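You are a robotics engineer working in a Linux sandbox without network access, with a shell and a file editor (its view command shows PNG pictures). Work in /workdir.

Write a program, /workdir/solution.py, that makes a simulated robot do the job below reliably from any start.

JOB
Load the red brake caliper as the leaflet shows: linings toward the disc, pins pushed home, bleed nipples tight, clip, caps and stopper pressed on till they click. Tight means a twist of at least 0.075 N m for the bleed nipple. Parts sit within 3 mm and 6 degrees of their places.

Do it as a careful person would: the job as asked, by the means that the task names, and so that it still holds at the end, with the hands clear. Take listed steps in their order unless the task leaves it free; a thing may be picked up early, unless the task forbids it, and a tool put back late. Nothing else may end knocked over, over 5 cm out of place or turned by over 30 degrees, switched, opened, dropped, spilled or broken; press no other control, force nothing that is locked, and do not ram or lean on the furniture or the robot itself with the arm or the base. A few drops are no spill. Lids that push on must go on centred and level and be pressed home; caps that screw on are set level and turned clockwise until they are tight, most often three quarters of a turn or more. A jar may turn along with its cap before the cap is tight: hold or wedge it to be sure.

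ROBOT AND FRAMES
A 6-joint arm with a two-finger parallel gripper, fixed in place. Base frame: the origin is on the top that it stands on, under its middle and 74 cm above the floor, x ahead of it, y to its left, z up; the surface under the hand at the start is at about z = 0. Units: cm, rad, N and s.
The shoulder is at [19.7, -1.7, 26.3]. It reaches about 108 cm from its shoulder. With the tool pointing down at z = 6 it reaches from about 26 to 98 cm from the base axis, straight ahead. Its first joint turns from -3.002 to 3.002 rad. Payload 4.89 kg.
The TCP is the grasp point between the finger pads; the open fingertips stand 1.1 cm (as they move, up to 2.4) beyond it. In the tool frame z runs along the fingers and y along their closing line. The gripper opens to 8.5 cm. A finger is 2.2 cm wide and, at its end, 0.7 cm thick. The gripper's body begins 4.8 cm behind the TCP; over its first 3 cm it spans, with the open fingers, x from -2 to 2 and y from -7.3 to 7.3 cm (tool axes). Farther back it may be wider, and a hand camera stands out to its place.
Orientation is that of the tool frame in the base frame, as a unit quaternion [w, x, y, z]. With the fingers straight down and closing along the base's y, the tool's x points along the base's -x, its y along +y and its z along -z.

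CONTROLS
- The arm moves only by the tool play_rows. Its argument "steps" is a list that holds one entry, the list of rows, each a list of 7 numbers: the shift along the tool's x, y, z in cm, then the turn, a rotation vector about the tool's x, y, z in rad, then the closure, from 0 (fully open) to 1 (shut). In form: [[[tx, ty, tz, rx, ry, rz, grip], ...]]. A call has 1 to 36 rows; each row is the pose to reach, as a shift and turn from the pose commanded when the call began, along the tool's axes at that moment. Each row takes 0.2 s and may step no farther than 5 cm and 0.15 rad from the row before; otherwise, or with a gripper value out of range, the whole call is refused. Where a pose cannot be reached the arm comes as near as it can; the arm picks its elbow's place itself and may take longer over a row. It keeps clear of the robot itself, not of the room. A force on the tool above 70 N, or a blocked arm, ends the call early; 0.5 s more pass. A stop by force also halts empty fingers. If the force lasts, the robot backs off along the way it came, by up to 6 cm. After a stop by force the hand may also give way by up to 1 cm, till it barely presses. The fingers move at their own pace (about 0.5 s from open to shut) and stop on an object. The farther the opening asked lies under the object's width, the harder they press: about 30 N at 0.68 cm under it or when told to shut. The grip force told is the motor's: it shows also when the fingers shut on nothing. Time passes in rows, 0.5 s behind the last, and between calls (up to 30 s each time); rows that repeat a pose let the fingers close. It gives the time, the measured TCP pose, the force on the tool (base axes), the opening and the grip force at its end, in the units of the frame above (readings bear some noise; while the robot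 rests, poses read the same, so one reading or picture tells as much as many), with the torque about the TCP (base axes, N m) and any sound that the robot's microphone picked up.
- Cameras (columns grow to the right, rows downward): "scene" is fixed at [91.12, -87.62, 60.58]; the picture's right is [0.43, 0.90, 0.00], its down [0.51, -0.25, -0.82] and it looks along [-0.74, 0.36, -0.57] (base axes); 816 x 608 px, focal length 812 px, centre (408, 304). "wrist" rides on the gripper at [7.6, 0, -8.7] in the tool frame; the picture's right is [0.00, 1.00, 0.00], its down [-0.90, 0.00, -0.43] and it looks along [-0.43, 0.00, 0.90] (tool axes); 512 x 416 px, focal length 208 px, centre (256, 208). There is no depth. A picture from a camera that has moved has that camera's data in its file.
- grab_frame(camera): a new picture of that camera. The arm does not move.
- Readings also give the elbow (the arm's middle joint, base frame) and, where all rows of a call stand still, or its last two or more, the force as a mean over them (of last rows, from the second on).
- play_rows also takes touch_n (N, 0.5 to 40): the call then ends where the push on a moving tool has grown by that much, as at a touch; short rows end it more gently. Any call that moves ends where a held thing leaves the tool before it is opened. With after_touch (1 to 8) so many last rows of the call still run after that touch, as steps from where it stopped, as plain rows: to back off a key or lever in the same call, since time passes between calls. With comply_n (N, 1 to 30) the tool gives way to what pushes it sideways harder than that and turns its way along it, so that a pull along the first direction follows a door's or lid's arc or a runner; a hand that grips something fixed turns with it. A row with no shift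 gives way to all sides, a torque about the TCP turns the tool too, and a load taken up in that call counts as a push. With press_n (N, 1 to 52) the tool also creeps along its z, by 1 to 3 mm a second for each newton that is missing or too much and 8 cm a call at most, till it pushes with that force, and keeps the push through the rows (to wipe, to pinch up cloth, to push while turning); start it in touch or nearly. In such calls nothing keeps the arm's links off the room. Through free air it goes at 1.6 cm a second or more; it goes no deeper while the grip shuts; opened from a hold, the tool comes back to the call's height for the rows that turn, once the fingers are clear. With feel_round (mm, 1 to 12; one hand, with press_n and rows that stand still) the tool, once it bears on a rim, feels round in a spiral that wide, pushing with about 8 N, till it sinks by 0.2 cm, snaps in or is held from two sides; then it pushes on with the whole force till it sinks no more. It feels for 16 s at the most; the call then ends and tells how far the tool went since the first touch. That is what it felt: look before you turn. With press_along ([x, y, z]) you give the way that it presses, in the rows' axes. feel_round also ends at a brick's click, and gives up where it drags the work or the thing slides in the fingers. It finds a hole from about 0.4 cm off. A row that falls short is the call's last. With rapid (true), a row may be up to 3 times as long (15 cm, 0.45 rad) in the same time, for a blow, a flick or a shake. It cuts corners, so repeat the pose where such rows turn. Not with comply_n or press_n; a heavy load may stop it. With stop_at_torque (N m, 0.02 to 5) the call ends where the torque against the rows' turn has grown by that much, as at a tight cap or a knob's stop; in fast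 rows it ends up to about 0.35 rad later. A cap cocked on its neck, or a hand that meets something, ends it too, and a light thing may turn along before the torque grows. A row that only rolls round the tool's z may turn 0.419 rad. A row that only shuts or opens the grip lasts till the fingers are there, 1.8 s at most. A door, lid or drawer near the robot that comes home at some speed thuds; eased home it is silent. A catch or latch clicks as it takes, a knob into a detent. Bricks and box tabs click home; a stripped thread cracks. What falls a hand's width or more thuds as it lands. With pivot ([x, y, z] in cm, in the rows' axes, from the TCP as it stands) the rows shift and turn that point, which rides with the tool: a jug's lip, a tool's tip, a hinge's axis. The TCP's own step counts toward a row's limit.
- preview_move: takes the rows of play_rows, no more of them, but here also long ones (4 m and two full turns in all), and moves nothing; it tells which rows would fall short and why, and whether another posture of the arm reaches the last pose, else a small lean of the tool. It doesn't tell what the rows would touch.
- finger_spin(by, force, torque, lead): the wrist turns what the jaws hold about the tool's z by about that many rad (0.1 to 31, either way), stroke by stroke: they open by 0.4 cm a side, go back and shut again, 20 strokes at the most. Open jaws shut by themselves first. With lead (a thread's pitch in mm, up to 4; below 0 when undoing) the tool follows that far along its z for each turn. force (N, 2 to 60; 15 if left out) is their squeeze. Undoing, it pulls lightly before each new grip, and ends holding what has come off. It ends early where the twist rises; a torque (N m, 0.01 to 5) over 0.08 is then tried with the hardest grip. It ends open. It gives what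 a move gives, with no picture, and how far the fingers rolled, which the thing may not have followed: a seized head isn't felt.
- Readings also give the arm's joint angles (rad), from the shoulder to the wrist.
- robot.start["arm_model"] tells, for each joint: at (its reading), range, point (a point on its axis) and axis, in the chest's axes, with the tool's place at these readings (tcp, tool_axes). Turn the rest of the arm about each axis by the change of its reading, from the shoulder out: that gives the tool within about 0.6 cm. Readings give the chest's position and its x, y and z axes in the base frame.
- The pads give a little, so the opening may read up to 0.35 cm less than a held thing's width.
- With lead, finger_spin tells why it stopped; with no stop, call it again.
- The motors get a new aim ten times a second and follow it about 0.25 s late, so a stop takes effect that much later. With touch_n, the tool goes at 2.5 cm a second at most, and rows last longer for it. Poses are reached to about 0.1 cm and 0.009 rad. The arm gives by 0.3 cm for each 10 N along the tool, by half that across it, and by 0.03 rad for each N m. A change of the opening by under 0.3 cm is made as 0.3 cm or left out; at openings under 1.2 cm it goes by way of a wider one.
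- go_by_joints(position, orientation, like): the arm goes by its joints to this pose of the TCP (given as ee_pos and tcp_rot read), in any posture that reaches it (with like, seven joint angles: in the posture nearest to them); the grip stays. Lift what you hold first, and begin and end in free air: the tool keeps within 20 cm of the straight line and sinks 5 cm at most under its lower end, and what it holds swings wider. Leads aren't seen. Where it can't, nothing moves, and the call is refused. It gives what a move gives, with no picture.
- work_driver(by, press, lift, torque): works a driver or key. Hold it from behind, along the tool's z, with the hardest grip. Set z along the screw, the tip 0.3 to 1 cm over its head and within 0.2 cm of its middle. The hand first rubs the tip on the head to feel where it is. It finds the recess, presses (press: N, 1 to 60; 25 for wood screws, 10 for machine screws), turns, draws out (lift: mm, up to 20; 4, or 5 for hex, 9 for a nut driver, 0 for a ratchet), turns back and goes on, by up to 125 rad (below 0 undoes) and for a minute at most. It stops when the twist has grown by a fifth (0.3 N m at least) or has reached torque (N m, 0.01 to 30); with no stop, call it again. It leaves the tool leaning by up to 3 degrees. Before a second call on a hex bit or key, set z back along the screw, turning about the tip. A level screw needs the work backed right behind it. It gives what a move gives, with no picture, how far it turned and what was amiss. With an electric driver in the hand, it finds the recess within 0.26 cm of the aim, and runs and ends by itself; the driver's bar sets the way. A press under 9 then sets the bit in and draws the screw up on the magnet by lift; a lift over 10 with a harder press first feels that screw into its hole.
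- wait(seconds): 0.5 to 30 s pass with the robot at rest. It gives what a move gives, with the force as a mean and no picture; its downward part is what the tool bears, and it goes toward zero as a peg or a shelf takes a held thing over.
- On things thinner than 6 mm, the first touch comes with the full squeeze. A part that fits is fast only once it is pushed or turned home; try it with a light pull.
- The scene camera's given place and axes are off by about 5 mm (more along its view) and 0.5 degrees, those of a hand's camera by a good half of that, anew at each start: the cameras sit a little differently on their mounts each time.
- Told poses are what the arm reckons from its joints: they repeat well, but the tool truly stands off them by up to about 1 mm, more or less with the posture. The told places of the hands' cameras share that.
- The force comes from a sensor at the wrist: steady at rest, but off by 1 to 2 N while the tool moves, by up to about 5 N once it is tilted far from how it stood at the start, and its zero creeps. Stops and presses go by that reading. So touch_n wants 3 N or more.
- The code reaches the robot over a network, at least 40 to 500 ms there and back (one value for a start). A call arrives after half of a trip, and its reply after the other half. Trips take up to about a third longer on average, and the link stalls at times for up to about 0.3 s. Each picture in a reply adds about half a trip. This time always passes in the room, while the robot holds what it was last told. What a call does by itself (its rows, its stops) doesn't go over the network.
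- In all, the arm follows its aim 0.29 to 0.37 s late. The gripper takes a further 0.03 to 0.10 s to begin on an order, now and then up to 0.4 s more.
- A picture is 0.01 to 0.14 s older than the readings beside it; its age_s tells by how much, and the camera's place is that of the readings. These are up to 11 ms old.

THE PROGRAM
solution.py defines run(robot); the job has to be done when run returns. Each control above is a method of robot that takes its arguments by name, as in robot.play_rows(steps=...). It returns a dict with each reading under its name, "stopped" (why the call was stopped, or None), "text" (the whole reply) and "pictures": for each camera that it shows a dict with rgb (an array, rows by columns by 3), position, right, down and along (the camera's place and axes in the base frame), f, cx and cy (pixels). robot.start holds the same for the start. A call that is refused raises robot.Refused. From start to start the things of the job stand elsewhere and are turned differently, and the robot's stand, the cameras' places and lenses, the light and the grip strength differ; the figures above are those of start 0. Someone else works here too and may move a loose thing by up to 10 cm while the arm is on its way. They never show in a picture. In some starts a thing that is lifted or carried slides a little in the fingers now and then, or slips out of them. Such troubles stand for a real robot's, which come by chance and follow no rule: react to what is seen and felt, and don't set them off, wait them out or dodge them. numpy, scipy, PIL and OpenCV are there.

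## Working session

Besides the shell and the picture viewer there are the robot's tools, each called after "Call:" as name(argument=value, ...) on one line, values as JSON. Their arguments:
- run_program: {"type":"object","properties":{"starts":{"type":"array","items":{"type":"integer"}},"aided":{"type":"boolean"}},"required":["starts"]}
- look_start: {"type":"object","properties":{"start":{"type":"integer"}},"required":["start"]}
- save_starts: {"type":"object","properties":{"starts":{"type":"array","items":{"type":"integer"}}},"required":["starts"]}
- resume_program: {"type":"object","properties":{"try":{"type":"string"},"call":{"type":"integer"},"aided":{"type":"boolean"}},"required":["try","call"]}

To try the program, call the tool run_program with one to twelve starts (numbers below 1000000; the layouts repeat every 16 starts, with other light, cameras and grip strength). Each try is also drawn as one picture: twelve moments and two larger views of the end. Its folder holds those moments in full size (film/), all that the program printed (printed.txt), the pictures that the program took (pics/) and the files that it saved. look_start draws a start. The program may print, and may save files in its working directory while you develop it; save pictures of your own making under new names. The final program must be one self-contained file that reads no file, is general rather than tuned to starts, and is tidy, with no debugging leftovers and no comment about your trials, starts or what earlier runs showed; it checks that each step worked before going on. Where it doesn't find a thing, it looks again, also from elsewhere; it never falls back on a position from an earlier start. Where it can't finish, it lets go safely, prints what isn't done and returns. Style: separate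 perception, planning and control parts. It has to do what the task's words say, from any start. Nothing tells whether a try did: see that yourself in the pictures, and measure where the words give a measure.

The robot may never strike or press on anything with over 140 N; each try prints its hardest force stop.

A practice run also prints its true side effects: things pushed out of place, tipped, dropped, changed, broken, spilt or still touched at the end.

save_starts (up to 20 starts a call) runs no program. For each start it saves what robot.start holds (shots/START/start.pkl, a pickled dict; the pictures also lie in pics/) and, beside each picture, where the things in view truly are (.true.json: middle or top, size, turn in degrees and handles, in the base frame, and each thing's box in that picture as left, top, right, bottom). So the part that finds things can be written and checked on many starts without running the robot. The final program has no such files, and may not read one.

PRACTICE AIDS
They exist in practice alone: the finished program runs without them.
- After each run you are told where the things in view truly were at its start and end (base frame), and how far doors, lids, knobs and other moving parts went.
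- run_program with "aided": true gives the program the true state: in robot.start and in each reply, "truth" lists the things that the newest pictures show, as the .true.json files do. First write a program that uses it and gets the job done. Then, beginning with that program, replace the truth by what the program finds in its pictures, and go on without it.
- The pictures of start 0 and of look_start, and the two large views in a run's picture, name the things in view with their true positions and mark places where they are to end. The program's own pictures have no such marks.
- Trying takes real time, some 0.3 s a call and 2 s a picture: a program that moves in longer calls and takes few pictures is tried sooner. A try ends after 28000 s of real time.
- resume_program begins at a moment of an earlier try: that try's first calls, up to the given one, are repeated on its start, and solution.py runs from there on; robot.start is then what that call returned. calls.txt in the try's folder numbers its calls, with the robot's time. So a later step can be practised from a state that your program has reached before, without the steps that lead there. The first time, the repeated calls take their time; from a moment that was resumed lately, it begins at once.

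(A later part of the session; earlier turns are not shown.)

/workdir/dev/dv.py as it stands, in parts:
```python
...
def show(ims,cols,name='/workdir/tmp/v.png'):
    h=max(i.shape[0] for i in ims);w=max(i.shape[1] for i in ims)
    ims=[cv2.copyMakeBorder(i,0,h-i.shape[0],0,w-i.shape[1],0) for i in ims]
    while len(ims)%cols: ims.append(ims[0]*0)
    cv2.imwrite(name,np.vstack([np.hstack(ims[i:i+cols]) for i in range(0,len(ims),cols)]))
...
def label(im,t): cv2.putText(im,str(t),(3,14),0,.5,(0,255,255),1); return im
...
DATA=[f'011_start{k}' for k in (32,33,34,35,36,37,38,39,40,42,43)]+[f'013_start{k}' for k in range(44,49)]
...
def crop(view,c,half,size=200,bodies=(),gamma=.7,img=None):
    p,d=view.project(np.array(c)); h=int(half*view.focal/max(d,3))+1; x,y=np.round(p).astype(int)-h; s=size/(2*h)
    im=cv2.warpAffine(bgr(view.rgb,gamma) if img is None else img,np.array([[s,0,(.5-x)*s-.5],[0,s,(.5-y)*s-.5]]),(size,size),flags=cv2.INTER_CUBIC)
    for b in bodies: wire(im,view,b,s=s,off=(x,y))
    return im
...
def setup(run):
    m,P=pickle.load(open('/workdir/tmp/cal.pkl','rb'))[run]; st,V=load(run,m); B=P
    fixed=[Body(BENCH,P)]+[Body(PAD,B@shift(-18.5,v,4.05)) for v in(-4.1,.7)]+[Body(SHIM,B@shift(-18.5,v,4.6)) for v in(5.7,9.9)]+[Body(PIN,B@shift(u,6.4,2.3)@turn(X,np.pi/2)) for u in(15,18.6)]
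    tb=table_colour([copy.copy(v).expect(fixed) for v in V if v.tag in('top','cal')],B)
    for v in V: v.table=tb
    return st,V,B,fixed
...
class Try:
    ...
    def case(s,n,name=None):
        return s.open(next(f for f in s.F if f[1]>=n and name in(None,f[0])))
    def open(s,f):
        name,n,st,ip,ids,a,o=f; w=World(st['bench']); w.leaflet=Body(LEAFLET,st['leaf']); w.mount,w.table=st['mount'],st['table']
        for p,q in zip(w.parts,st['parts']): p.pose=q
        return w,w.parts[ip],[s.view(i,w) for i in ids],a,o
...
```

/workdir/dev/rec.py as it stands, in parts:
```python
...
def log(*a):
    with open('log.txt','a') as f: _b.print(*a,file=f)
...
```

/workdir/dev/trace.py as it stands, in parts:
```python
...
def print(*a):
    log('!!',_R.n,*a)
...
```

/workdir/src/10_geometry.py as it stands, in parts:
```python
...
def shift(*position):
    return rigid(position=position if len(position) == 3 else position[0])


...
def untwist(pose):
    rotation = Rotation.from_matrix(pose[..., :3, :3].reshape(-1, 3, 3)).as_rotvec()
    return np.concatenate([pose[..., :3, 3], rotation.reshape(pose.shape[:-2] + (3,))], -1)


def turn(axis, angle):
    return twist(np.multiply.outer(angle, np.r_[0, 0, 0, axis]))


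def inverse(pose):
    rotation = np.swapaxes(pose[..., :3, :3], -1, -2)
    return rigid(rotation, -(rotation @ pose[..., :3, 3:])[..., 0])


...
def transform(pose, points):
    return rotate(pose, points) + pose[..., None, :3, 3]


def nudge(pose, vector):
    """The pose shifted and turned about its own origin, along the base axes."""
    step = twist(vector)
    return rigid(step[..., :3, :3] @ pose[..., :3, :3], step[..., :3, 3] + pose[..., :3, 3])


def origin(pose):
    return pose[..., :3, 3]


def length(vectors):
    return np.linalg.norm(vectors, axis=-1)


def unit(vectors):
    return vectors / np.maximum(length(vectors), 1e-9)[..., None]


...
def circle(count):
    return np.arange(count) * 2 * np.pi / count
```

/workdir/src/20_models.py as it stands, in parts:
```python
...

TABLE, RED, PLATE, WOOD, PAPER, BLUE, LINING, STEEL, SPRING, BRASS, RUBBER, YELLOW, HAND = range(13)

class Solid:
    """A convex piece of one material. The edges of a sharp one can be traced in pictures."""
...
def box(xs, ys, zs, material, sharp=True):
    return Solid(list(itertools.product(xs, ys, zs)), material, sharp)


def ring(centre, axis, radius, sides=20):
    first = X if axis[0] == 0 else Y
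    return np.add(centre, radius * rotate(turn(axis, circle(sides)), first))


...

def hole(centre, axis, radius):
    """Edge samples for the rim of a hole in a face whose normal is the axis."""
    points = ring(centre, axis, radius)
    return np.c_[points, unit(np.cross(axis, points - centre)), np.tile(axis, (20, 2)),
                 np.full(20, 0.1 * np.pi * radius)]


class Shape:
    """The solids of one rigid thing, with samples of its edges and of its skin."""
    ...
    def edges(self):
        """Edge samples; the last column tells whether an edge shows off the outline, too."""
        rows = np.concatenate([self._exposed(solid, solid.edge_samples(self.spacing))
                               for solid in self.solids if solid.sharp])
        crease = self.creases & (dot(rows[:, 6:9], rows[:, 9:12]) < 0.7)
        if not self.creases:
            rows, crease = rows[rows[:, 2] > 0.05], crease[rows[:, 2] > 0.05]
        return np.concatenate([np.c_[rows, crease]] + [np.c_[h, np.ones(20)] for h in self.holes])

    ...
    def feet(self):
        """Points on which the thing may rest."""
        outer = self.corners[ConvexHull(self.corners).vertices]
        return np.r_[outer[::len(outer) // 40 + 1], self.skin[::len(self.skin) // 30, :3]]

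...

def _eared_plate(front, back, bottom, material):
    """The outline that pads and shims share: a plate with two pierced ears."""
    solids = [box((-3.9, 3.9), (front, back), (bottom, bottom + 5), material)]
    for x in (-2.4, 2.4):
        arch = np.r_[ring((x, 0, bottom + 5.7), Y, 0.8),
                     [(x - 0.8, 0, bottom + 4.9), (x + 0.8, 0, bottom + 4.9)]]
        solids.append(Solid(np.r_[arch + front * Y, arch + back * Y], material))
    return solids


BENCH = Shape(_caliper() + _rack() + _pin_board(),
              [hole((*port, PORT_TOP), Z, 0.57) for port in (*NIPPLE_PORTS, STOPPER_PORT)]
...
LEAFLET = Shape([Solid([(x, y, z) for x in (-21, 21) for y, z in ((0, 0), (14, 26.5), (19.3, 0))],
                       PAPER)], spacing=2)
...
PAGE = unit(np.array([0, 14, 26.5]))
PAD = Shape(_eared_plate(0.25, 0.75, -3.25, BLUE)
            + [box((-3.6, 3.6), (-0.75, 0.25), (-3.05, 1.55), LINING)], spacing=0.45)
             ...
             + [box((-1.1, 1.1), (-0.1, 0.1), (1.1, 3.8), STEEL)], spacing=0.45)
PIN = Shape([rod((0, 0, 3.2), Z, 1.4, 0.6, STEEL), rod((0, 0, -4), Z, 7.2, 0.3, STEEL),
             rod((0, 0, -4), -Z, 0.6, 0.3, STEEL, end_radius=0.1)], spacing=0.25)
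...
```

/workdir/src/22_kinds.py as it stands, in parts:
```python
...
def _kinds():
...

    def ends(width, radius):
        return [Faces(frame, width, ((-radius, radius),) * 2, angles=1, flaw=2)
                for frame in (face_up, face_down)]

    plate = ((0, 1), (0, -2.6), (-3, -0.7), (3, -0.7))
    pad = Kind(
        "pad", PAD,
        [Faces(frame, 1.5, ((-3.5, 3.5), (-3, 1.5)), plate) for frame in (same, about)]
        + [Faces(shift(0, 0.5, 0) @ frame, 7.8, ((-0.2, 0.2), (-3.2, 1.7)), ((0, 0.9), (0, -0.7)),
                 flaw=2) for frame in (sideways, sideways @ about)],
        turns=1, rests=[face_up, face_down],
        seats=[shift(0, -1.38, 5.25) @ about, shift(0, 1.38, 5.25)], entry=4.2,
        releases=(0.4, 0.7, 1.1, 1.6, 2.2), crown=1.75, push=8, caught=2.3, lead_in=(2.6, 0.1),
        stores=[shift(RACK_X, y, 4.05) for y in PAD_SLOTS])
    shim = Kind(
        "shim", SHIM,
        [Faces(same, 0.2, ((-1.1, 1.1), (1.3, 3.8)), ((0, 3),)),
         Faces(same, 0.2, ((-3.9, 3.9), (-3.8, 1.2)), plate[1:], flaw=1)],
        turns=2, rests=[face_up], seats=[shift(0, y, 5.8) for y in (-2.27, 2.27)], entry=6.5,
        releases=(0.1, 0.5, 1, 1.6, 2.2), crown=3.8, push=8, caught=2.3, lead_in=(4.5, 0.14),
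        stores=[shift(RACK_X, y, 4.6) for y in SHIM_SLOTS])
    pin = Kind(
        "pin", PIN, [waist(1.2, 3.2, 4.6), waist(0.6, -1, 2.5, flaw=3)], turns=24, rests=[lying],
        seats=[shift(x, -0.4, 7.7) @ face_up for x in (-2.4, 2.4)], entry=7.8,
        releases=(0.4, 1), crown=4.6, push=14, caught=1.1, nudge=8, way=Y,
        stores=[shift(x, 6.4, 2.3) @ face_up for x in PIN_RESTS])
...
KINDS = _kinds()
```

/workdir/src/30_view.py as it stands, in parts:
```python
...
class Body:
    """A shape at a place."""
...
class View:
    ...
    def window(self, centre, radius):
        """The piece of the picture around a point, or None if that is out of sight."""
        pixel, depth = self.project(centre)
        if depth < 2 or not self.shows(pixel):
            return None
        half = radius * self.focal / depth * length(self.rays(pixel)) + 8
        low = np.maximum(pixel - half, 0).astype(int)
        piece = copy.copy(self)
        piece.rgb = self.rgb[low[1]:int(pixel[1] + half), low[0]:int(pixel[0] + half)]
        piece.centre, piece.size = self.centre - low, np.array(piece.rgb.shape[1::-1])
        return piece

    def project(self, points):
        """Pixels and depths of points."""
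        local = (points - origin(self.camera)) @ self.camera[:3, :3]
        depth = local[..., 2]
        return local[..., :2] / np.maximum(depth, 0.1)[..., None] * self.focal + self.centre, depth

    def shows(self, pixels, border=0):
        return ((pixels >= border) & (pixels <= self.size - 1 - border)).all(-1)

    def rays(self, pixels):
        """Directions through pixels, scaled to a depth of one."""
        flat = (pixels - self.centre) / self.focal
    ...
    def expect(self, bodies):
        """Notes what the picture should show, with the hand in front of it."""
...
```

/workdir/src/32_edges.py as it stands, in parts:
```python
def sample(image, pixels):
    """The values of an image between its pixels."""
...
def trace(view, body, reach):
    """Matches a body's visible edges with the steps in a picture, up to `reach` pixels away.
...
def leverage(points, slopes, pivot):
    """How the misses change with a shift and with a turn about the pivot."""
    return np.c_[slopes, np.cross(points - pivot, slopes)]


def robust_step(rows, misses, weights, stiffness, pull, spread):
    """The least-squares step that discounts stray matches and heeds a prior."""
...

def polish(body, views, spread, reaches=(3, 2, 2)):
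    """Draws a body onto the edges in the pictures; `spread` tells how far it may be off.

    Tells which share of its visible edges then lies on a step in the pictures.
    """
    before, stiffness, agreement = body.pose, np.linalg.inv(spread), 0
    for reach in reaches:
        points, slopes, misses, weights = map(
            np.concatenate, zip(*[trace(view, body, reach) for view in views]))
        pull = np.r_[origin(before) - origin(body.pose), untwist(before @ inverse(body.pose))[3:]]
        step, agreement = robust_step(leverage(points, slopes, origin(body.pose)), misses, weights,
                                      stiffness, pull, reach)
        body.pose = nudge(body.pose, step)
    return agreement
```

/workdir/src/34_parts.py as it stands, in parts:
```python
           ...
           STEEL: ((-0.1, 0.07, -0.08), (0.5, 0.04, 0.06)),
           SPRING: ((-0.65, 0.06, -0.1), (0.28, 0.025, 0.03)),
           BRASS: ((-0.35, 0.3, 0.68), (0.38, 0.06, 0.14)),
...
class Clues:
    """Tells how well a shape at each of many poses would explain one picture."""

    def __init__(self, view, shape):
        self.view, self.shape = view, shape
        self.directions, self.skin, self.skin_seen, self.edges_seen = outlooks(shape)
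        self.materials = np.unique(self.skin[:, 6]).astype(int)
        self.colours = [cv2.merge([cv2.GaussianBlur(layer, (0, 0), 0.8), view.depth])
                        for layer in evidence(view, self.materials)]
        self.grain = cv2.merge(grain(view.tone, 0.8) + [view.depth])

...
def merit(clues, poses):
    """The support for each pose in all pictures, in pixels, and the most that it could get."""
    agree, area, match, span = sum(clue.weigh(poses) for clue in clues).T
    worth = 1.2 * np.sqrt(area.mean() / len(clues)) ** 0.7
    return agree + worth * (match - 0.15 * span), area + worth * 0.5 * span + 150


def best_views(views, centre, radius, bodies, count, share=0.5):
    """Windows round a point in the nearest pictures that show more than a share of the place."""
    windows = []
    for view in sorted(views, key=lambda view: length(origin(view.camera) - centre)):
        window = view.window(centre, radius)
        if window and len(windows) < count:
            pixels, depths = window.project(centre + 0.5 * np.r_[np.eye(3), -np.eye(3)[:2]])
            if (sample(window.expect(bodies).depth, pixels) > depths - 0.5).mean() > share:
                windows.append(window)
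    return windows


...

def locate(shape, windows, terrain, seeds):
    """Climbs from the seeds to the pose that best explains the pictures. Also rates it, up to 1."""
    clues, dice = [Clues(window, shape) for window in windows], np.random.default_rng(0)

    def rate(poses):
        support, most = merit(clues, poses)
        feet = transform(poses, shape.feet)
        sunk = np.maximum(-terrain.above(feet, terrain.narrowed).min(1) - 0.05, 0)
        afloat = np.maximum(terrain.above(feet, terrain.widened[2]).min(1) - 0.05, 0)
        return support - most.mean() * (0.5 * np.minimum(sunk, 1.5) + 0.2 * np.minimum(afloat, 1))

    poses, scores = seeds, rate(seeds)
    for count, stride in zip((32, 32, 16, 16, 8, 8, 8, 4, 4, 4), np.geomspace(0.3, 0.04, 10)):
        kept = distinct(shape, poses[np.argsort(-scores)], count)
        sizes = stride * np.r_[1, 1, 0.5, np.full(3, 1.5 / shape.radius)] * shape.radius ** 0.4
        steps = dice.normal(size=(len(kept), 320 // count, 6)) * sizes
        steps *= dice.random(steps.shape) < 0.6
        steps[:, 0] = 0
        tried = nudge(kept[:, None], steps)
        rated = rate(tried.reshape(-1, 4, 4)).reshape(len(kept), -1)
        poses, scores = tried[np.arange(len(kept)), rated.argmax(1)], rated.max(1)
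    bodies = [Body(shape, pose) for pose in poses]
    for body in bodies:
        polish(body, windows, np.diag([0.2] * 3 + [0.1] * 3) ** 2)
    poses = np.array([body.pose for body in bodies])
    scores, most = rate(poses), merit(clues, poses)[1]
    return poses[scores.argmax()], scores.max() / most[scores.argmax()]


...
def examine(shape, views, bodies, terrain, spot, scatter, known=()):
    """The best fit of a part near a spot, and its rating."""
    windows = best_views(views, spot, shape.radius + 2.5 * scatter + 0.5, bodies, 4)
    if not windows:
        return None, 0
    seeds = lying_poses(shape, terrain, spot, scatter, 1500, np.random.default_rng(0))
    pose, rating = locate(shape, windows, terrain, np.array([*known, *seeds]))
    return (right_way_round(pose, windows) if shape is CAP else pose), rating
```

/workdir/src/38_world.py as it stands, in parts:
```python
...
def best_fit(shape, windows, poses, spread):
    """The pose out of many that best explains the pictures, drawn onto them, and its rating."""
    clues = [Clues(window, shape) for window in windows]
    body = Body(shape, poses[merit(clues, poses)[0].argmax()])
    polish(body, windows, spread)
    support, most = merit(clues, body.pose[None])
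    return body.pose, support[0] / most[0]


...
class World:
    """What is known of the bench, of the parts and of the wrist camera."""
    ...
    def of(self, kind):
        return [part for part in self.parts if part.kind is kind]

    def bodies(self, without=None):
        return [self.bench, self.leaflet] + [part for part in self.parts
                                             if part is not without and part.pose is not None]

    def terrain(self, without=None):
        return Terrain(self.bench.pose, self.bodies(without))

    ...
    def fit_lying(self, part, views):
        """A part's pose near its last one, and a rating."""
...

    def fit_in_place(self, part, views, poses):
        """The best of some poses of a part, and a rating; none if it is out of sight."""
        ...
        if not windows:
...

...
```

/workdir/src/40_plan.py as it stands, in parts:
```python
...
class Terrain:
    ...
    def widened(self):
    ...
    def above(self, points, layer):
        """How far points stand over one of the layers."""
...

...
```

View /workdir/tmp/v.png

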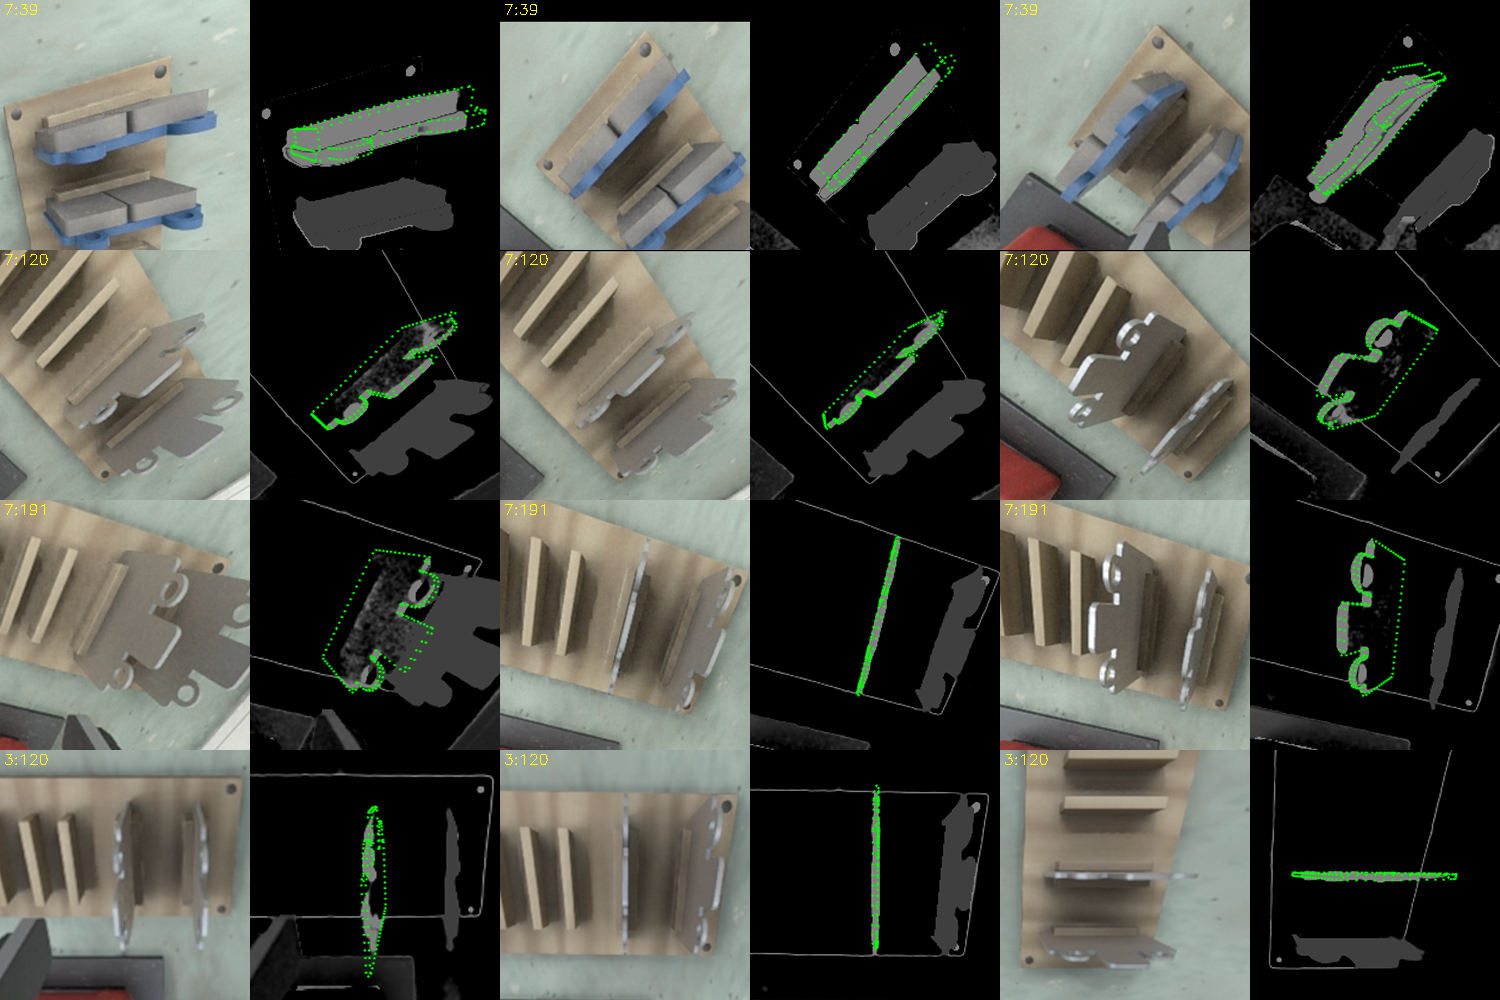

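```bash
cd /workdir/dev; cat > t_mod.py <<'E'
from dv import *
ims=[]
for run in DATA[1:4]:
    st,V,B,fixed=setup(run)
    for b in (Body(PAD,B@shift(-18.5,-4.1,4.05)@turn(X,.02)),Body(PAD,B@shift(-18.5,.7,4.05)@turn(X,.02)),fixed[3],fixed[4]):
        def sc(v):
            e=origin(inverse(b.pose)@v.camera); c=transform(b.pose,b.shape.corners); side=(-1 if b.pose is fixed[3].pose or origin(inverse(B)@b.pose)[1]<0 else 1)
            return side*e[1]/length(e)**2*v.shows(v.project(c)[0]).all()
        v=max(V,key=sc); ims.append(crop(v,origin(b.pose)+Z,4.4,370,[b]))
show(ims,4)
E
python3 t_mod.py
```

```text
(no output)
```

View /workdir/tmp/v.png

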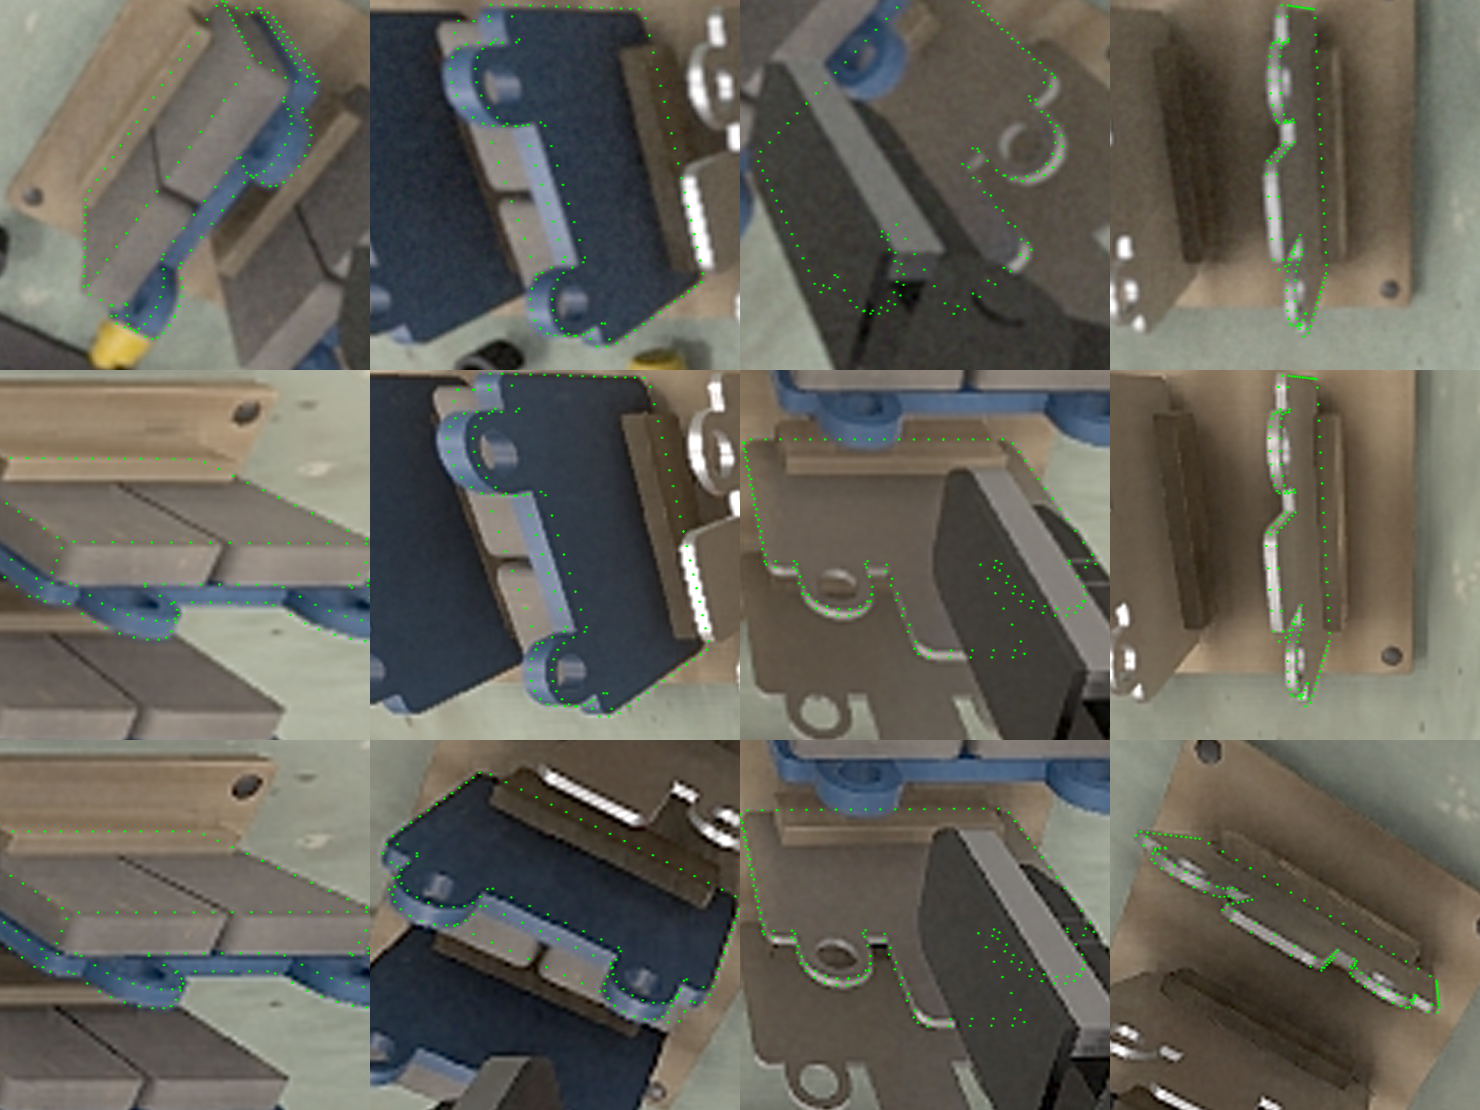

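```bash
cd /workdir/dev; cat > t_mod.py <<'E'
from dv import *
S=60; g=np.stack(np.meshgrid(np.arange(0,4.6,1/S),0,np.arange(8.2,3,-1/S)),-1)[0].transpose(1,0,2)
acc={}
for run in DATA:
    st,V,B,fixed=setup(run)
    for v in V:
        if length(origin(v.camera)-origin(B@shift(-18.5,3,6)))>24: continue
        v=copy.copy(v).expect(fixed)
        for name,y,side,lean in(('pad back',.7+.83,1,.02),('pad back',-4.1+.83,1,.02),('lining',-4.1-.67,-1,.02),('lining',.7-.67,-1,.02),('shim',5.6,-1,0),('shim',5.8,1,0),('shim',9.8,-1,0),('shim',10,1,0)):
            F=B@shift(-18.5,y,.8)@turn(X,lean); e=origin(inverse(F)@v.camera)-5*Z; w=side*e[1]/length(e)
            if w<.35: continue
            for m in(1,-1):
                px,d=v.project(transform(F,g*[m,1,1])); ok=v.shows(px,2)&(sample(v.depth,px)>d-1.2)
                im=np.log(sample(v.tone.mean(-1),px)+10); a=acc.setdefault(name,[0,0]); gr=np.hypot(*np.gradient(im))
                a[0]=a[0]+np.minimum(gr,.05)*ok*w*w; a[1]=a[1]+ok*w*w
ims=[]
for k,(a,b) in acc.items():
    im=a/(b+.01); im=cv2.resize(np.uint8(255*np.clip(im/np.percentile(im,99.7),0,1)),None,fx=1.8,fy=1.8)[...,None].repeat(3,2)
    for x in np.arange(0,4.6,.5):
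        for z in np.arange(3,8.2,.5): cv2.circle(im,(int(x*S*1.8),int((8.2-z)*S*1.8)),2,(0,0,255) if x%1 or z%1 else (0,255,0),-1)
    ims.append(label(im,k))
show(ims,3)
E
python3 t_mod.py
```

```text
(no output)
```

View /workdir/tmp/v.png

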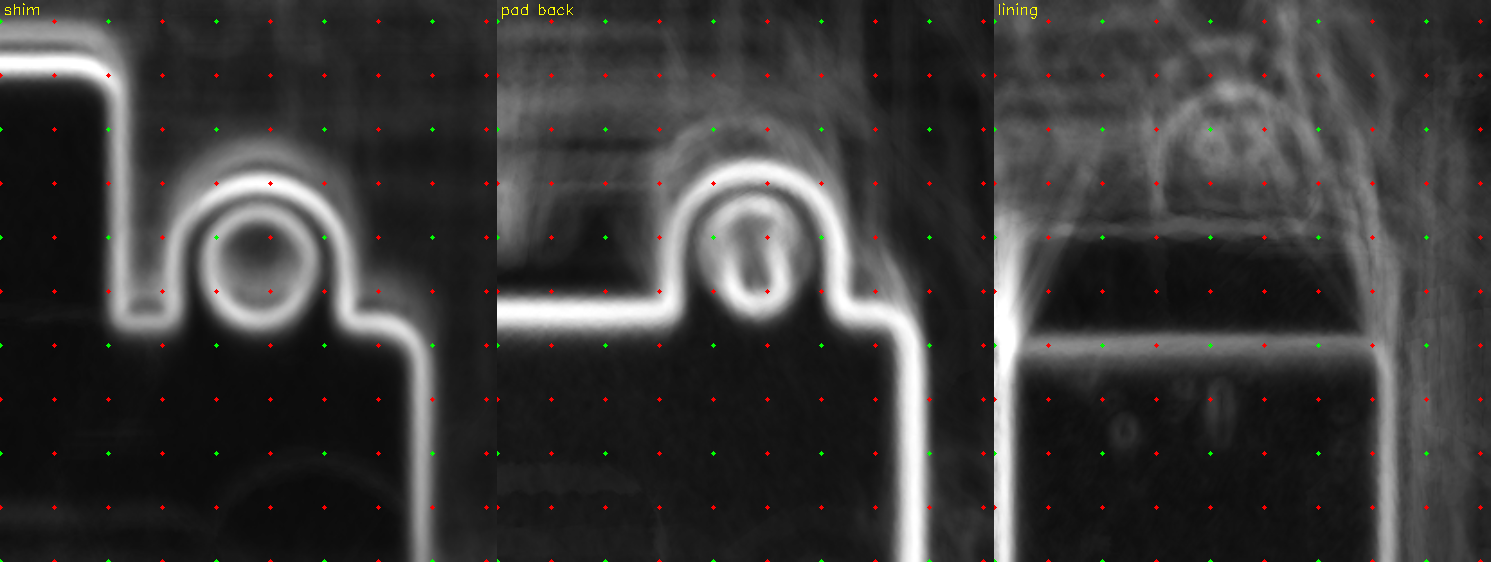

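```bash
cd /workdir; python3 - <<'E'
p='/workdir/src/20_models.py'; s=open(p).read()
a=s.index('def _eared_plate'); b=s.index('BENCH = Shape')
s=s[:a]+'''def _eared_plate(front, back, bottom, material, *extras):
    """What pads and shims share: a plate with two pierced ears."""
    def slab(outline):
        return Solid([(x, y, bottom + z) for x, _, z in outline for y in (front, back)], material)

    solids = [slab([(s * x, 0, z) for s in (-1, 1)
                    for x, z in ((3.65, 0), (3.9, 0.25), (3.9, 4.95), (3.65, 5.2))])]
    solids += [slab([*ring((x, 0, 5.7), Y, 0.8), (x - 0.8, 0, 5.1), (x + 0.8, 0, 5.1)])
               for x in (-2.4, 2.4)]
    holes = [hole((x, y, bottom + 5.7), side * Y, 0.5, 12)
             for x in (-2.4, 2.4) for y, side in ((front, -1), (back, 1))]
    return Shape(solids + list(extras), holes, 0.4)


'''+s[b:]
a=s.index('PAD = Shape'); b=s.index('PIN = Shape')
s=s[:a]+'''PAD = _eared_plate(0.25, 0.75, -3.25, BLUE, *[
    box((0.1 * s, 3.62 * s), (-0.75, 0.25), (-3.05, 1.75), LINING) for s in (-1, 1)])
SHIM = _eared_plate(-0.1, 0.1, -3.8, MIRROR, box((-1.1, 1.1), (-0.1, 0.1), (1.3, 3.8), MIRROR))
'''+s[b:]
s=s.replace('''TABLE, RED, PLATE, WOOD, PAPER, BLUE, LINING, STEEL, SPRING, BRASS, RUBBER, YELLOW, HAND = range(13)''','''(TABLE, RED, PLATE, WOOD, PAPER, BLUE, LINING, STEEL, MIRROR, SPRING, BRASS, RUBBER, YELLOW,
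 HAND) = range(14)''')
s=s.replace('''def hole(centre, axis, radius):''','''def hole(centre, axis, radius, sides=20):''').replace('''    points = ring(centre, axis, radius)
    return np.c_[points, unit(np.cross(axis, points - centre)), np.tile(axis, (20, 2)),
                 np.full(20, 0.1 * np.pi * radius)]''','''    points = ring(centre, axis, radius, sides)
    return np.c_[points, unit(np.cross(axis, points - centre)), np.tile(axis, (sides, 2)),
                 np.full(sides, 2 * np.pi * radius / sides), np.ones(sides)]''')
s=s.replace("np.concatenate([np.c_[rows, crease]] + [np.c_[h, np.ones(20)] for h in self.holes])","np.concatenate([np.c_[rows, crease], *self.holes])")
open(p,'w').write(s)
p='/workdir/src/34_parts.py'; s=open(p).read()
s=s.replace('''           SPRING: (''','''           MIRROR: ((-0.35, 0.13, 0.02), (0.45, 0.045, 0.06)),
           SPRING: (''')
open(p,'w').write(s)
p='/workdir/src/22_kinds.py'; s=open(p).read()
s=s.replace("((-3.5, 3.5), (-3, 1.5))","((-3.5, 3.5), (-3, 1.7))").replace("((-1.1, 1.1), (1.3, 3.8))","((-1.1, 1.1), (1.4, 3.8))").replace("((-3.9, 3.9), (-3.8, 1.2))","((-3.9, 3.9), (-3.8, 1.4))").replace("crown=1.75","crown=1.95")
open(p,'w').write(s)
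E
cd dev; cat > t_col.py <<'E'
from dv import *
def hues(v):
    sm=cv2.GaussianBlur(np.float32(v.rgb),(0,0),.8); r,g,b=cv2.split(np.log(sm/np.float32(v.table)+.08)); return np.dstack([(r+g+b)/3,r-g,g-b])
acc={}
for run in DATA:
    st,V,B,fixed=setup(run)
    for v in V[::2]:
        v=copy.copy(v).expect(fixed); H=hues(v)
        for m,n in((MIRROR,'shim'),(WOOD,'wood'),(STEEL,'steel'),(LINING,'lining')):
            k=cv2.erode(np.uint8(v.material==m),np.ones((3,3),'u1'))>0
            acc.setdefault(n,[]).append(H[k][::7])
for n,a in acc.items():
    a=np.concatenate(a); print(n,len(a),a.mean(0),a.std(0),np.corrcoef(a.T)[[0,0,1],[1,2,2]]); print(np.percentile(a,[5,25,50,75,95],axis=0).T)
E
python3 t_col.py
```

```text
shim 66585 [-0.507  0.108  0.014] [0.227 0.05  0.052] [-0.643 -0.724  0.704]
[[-0.81  -0.648 -0.539 -0.395 -0.093]
 [ 0.013  0.072  0.12   0.147  0.172]
 [-0.073 -0.02   0.017  0.047  0.101]]
wood 795161 [-0.29   0.189  0.121] [0.363 0.023 0.034] [-0.116 -0.299  0.664]
[[-1.015 -0.489 -0.197 -0.017  0.142]
 [ 0.16   0.178  0.19   0.203  0.222]
 [ 0.083  0.105  0.119  0.134  0.171]]
steel 71446 [-0.142  0.146 -0.076] [0.585 0.192 0.059] [-0.791 -0.545  0.412]
[[-1.408 -0.331  0.001  0.263  0.566]
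 [ 0.038  0.054  0.074  0.13   0.639]
 [-0.139 -0.12  -0.092 -0.052  0.053]]
lining 56429 [-0.451  0.093 -0.057] [0.272 0.035 0.051] [-0.047 -0.257  0.851]
[[-0.914 -0.657 -0.389 -0.222 -0.111]
 [ 0.045  0.089  0.099  0.107  0.123]
 [-0.146 -0.064 -0.052 -0.035 -0.002]]
```

```bash
cd /workdir; sed -i 's/MIRROR: ((-0.35, 0.13, 0.02), (0.45, 0.045, 0.06))/MIRROR: ((-0.4, 0.11, 0), (0.4, 0.05, 0.06))/' src/34_parts.py; cd dev; cat > t_big.py <<'E'
from dv import *
for run in DATA:
    st,V,B,fixed=setup(run); w=World(B); w.leaflet=Body(LEAFLET,B@shift(0,22,0)); o=[]; t0=time.time()
    for n,k in(('caliper pad',KINDS[0]),('pad shim',KINDS[1]),('pad pin',KINDS[2])):
        vs=[v for v in V if v.tag.startswith(n)]
        if not vs: continue
        c=np.array(eval(vs[0].tag.split('|')[1])); p=min(w.of(k),key=lambda p:length(origin(p.pose)-c))
        pose,r=w.fit_lying(p,vs); p2,r2=w.fit_in_place(p,vs,p.pose[None])
        e=lambda q:(origin(inverse(B)@q)-origin(inverse(B)@p.pose)).round(2)
        o.append('%s %s %.2f|%.2f'%(k.name,e(pose),r,r2))
    print(run[-2:],*o,'%.1f'%(time.time()-t0))
for run,n in(('017_start7',39),('017_start7',120),('017_start7',191),('017_start3',120),('017_start5',107)):
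    w,p,V,a,o=Try(run).case(n,'fit_lying'); pose,r=w.fit_lying(p,V); print(run,n,origin(inverse(w.bench.pose)@pose),r,w.fit_in_place(p,V,p.pose[None])[1])
E
python3 t_big.py
```

```text
32 pad [-0.01 -0.05  0.01] 0.74|0.74 shim [-0.02 -0.03  0.02] 0.43|0.43 pin [ 0.02  0.   -0.01] 0.56|0.56 2.0
33 pad [ 0.01 -0.04  0.03] 0.65|0.65 shim [ 0.01 -0.01  0.04] 0.28|0.28 pin [0.01 0.01 0.03] 0.61|0.60 1.6
34 pad [-0.02 -0.04  0.05] 0.63|0.64 shim [-0.04 -0.02  0.06] 0.22|0.22 pin [-0.    0.07  0.  ] 0.56|0.55 1.5
35 pad [-0.01 -0.07  0.02] 0.64|0.65 shim [-0.01  0.    0.05] 0.24|0.24 pin [ 0.05 -0.01  0.1 ] 0.57|0.55 1.6
36 pad [ 0.03 -0.04  0.03] 0.65|0.65 shim [-0.03  0.03  0.07] 0.30|0.28 pin [0.06 0.04 0.03] 0.57|0.57 1.6
37 pad [-0.   -0.06  0.1 ] 0.77|0.77 shim [-0.02 -0.02  0.1 ] 0.38|0.38 pin [0.03 0.03 0.03] 0.56|0.54 1.7
38 pad [ 0.01 -0.05  0.04] 0.73|0.74 shim [-0.07 -0.    0.08] 0.41|0.39 pin [0.02 0.01 0.04] 0.54|0.54 1.8
39 pad [-0.01 -0.05  0.05] 0.71|0.72 shim [-0.01  0.01  0.05] 0.38|0.31 pin [0.03 0.   0.08] 0.52|0.52 1.7
40 pad [ 0.   -0.04  0.06] 0.66|0.65 shim [-0.07  0.01  0.05] 0.30|0.26 pin [-0.02 -0.03 -0.07] 0.54|0.54 1.6
42 pad [-0.03 -0.03  0.07] 0.68|0.68 shim [-0.03  0.01  0.08] 0.26|0.25 pin [0.01 0.01 0.04] 0.50|0.49 1.7
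43 pad [-0.01 -0.04  0.04] 0.63|0.63 shim [0.02 0.02 0.01] 0.24|0.24 pin [ 0.05 -0.03  0.04] 0.58|0.55 1.4
44 pad [-0.03 -0.03 -0.01] 0.67|0.66 shim [-0.07 -0.04  0.05] 0.30|0.30 pin [ 0.01  0.02 -0.08] 0.61|0.61 1.4
45 pad [-0.01 -0.04  0.03] 0.65|0.65 shim [-0.03  0.01  0.1 ] 0.26|0.26 pin [ 0.05  0.03 -0.01] 0.60|0.59 1.7
46 pad [-0.21 -0.03  0.09] 0.71|0.76 shim [-0.02 -0.   -0.01] 0.41|0.41 pin [ 0.02  0.02 -0.01] 0.53|0.54 1.7
47 pad [-0.01 -0.05  0.03] 0.67|0.68 shim [-0.05  0.    0.03] 0.38|0.35 pin [0.04 0.04 0.05] 0.58|0.57 1.6
48 pad [-0.04 -0.05  0.04] 0.69|0.69 shim [-0.05 -0.01  0.07] 0.53|0.50 pin [-0.    0.04  0.05] 0.61|0.62 1.6
017_start7 39 [-19.433  -4.18    4.066] 0.36420694980944834 0.72234863
017_start7 120 [-18.523   5.684   4.686] 0.3635178903449194 0.36335242
017_start7 191 [-18.546   5.703   4.662] 0.42983374235786376 0.42909637
017_start3 120 [-18.485   5.72    4.668] 0.443966017272743 0.35039997
017_start5 107 [-18.503   5.742   4.647] 0.19446193689373023 0.20532
```

```bash
cd /workdir/dev; cat > t1.py <<'E'
from dv import *
w,p,V,a,o=Try('017_start7').case(39,'fit_lying'); ter=w.terrain(p)
W=best_views(V,origin(p.pose),9,w.bodies(p),4); print(len(W)); C=[Clues(x,PAD) for x in W]
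pose,r=w.fit_lying(p,V); P=np.array([p.pose,pose]); print(merit(C,P)); feet=transform(P,PAD.feet)
print(ter.above(feet,ter.narrowed).min(1),ter.above(feet,ter.widened[2]).min(1)); i=ter.above(feet,ter.narrowed)[0].argmin(); print(transform(inverse(w.bench.pose),feet[0])[i])
print([ (q.kind.name,origin(inverse(w.bench.pose)@q.pose)) for q in w.parts])
E
python3 t1.py
```

```text
3
(array([12048.378, 12736.613], dtype=float32), array([32600.992, 34549.38 ], dtype=float32))
[-0.    -0.029] [-1.489 -1.718]
[-14.85  -3.35   0.8 ]
[('pad', array([-18.5 ,  -4.1 ,   4.05])), ('pad', array([-18.5 ,   0.7 ,   4.05])), ('shim', array([-18.5,   5.7,   4.6])), ('shim', array([-18.5,   9.9,   4.6])), ('pin', array([15. ,  6.4,  2.3])), ('pin', array([18.6,  6.4,  2.3])), ('clip', array([27.697,  5.395,  0.859])), ('bleed nipple', array([10.634, -2.038,  0.762])), ('bleed nipple', array([31.032, -6.28 ,  0.72 ])), ('cap', array([ 6.935, 12.475,  0.724])), ('cap', array([ -9.441, -18.566,   0.718])), ('stopper', array([ 2.185, 16.088,  0.879]))]
```

```bash
cd /workdir; python3 - <<'E'
p='/workdir/src/30_view.py'; s=open(p).read()
s=s.replace('''        piece.centre, piece.size = self.centre - low, np.array(piece.rgb.shape[1::-1])
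        return piece
''','''        piece.centre, piece.size = self.centre - low, np.array(piece.rgb.shape[1::-1])
        piece.pixels_per_cm = self.focal / depth
        return piece

    def shrunk(self, factor):
        """A coarser copy of a window whose expectation is known."""
        small = copy.copy(self)
        for name in ("rgb", "tone", "depth", "material"):
            way = cv2.INTER_AREA if name in ("rgb", "tone") else cv2.INTER_NEAREST_EXACT
            setattr(small, name, cv2.resize(getattr(self, name), None, None, factor, factor, way))
        small.focal, small.centre = self.focal * factor, (self.centre + 0.5) * factor - 0.5
        small.size = np.array(small.rgb.shape[1::-1])
        return small
''')
open(p,'w').write(s)
p='/workdir/src/34_parts.py'; s=open(p).read()
s=s.replace('''    def __init__(self, view, shape):
        self.view, self.shape = view, shape
''','''    def __init__(self, window, shape):
        view = window.shrunk(min(40 / (shape.radius * window.pixels_per_cm), 1))
        self.window, self.view, self.shape = window, view, shape
''')
s=s.replace('''def best_views(''','''def refine(clues, pose, spread):
    """A pose drawn onto the edges in the pictures, first in their coarse copies."""
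    body = Body(clues[0].shape, pose)
    polish(body, [([clue.view for clue in clues], 3)]
           + [([clue.window for clue in clues], reach) for reach in (3, 2, 2)], spread)
    return body.pose


def best_views(''')
s=s.replace('''    bodies = [Body(shape, pose) for pose in poses]
    for body in bodies:
        polish(body, windows, np.diag([0.2] * 3 + [0.1] * 3) ** 2)
    poses = np.array([body.pose for body in bodies])
''','''    spread = np.diag([0.2] * 3 + [0.1] * 3) ** 2
    poses = np.array([refine(clues, pose, spread) for pose in (*poses, *known)])
''').replace('def locate(shape, windows, terrain, seeds):','def locate(shape, windows, terrain, seeds, known):').replace("np.array([*known, *seeds]))","np.array([*known, *seeds]), known)")
open(p,'w').write(s)
p='/workdir/src/32_edges.py'; s=open(p).read()
a=s.index('def polish')
s=s[:a]+'''def polish(body, rounds, spread):
    """Draws a body onto the edges in pictures; `spread` is the covariance of its pose.

    Each round gives the pictures and how many pixels away an edge is sought.
    """
    before, stiffness = body.pose, np.linalg.inv(spread)
    for views, reach in rounds:
        points, slopes, misses, weights = map(
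            np.concatenate, zip(*[trace(view, body, reach) for view in views]))
        pull = np.r_[origin(before) - origin(body.pose), untwist(before @ inverse(body.pose))[3:]]
        body.pose = nudge(body.pose, robust_step(leverage(points, slopes, origin(body.pose)),
                                                 misses, weights, stiffness, pull, reach)[0])


'''
open(p,'w').write(s)
p='/workdir/src/38_world.py'; s=open(p).read()
s=s.replace('''    body = Body(shape, poses[merit(clues, poses)[0].argmax()])
    polish(body, windows, spread)
    support, most = merit(clues, body.pose[None])
    return body.pose, support[0] / most[0]''','''    pose = refine(clues, poses[merit(clues, poses)[0].argmax()], spread)
    support, most = merit(clues, pose[None])
    return pose, support[0] / most[0]''')
open(p,'w').write(s)
E
cd dev; python3 t_big.py
```

```text
32 pad [-0.01 -0.05  0.01] 0.64|0.64 shim [-0.02 -0.03  0.02] 0.34|0.35 pin [ 0.02  0.   -0.02] 0.46|0.46 2.1
33 pad [ 0.01 -0.04  0.03] 0.57|0.57 shim [ 0.01 -0.01  0.04] 0.24|0.25 pin [0.01 0.01 0.03] 0.53|0.52 1.7
34 pad [-0.02 -0.04  0.04] 0.55|0.56 shim [-0.04 -0.02  0.06] 0.19|0.18 pin [-0.    0.07  0.01] 0.50|0.49 1.6
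35 pad [-0.01 -0.07  0.02] 0.56|0.56 shim [-0.01  0.    0.05] 0.16|0.16 pin [ 0.05 -0.01  0.09] 0.50|0.49 1.7
36 pad [ 0.03 -0.04  0.03] 0.58|0.58 shim [-0.03  0.03  0.07] 0.25|0.24 pin [0.06 0.04 0.03] 0.47|0.47 1.7
37 pad [-0.   -0.06  0.07] 0.68|0.68 shim [-0.02 -0.02  0.1 ] 0.30|0.30 pin [0.03 0.03 0.03] 0.48|0.47 1.7
38 pad [ 0.01 -0.06  0.05] 0.63|0.63 shim [-0.05 -0.    0.05] 0.28|0.28 pin [0.02 0.01 0.04] 0.48|0.47 1.8
39 pad [-0.01 -0.05  0.06] 0.62|0.62 shim [-0.01  0.01  0.04] 0.24|0.22 pin [ 0.03 -0.    0.07] 0.45|0.45 1.7
40 pad [ 0.01 -0.04  0.07] 0.58|0.57 shim [-0.07  0.01  0.05] 0.19|0.16 pin [-0.02 -0.02 -0.07] 0.46|0.47 1.6
42 pad [-0.03 -0.03  0.07] 0.61|0.61 shim [-0.03  0.01  0.08] 0.16|0.17 pin [0.01 0.01 0.04] 0.39|0.38 1.5
43 pad [-0.01 -0.04  0.03] 0.56|0.55 shim [0.02 0.02 0.02] 0.16|0.16 pin [ 0.05 -0.03  0.04] 0.49|0.47 1.4
44 pad [-0.03 -0.03 -0.01] 0.58|0.56 shim [-0.07 -0.04  0.04] 0.24|0.23 pin [ 0.01  0.02 -0.07] 0.53|0.53 1.5
45 pad [-0.01 -0.04  0.03] 0.57|0.57 shim [-0.03  0.01  0.09] 0.20|0.19 pin [ 0.08  0.02 -0.04] 0.49|0.48 1.7
46 pad [ 0.   -0.03  0.03] 0.66|0.64 shim [-0.02 -0.   -0.01] 0.30|0.31 pin [-0.06  0.04  0.12] 0.42|0.42 1.6
47 pad [-0.01 -0.05  0.03] 0.59|0.60 shim [-0.05  0.    0.03] 0.31|0.29 pin [0.04 0.05 0.06] 0.51|0.51 1.7
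48 pad [-0.04 -0.05  0.04] 0.59|0.60 shim [-0.05  0.01  0.07] 0.43|0.43 pin [-0.    0.04  0.05] 0.54|0.53 1.8
017_start7 39 [-18.475  -4.162   4.059] 0.6173452188861197 0.62237613988935
017_start7 120 [-18.523   5.684   4.689] 0.25138516797656907 0.24819806783938486
017_start7 191 [-18.545   5.703   4.663] 0.31019413351540087 0.3056498139430512
017_start3 120 [-18.236   5.724   4.666] 0.23270650783651395 0.23726108221199887
017_start5 107 [-18.503   5.742   4.65 ] 0.15383230455357658 0.14557683673507044
```

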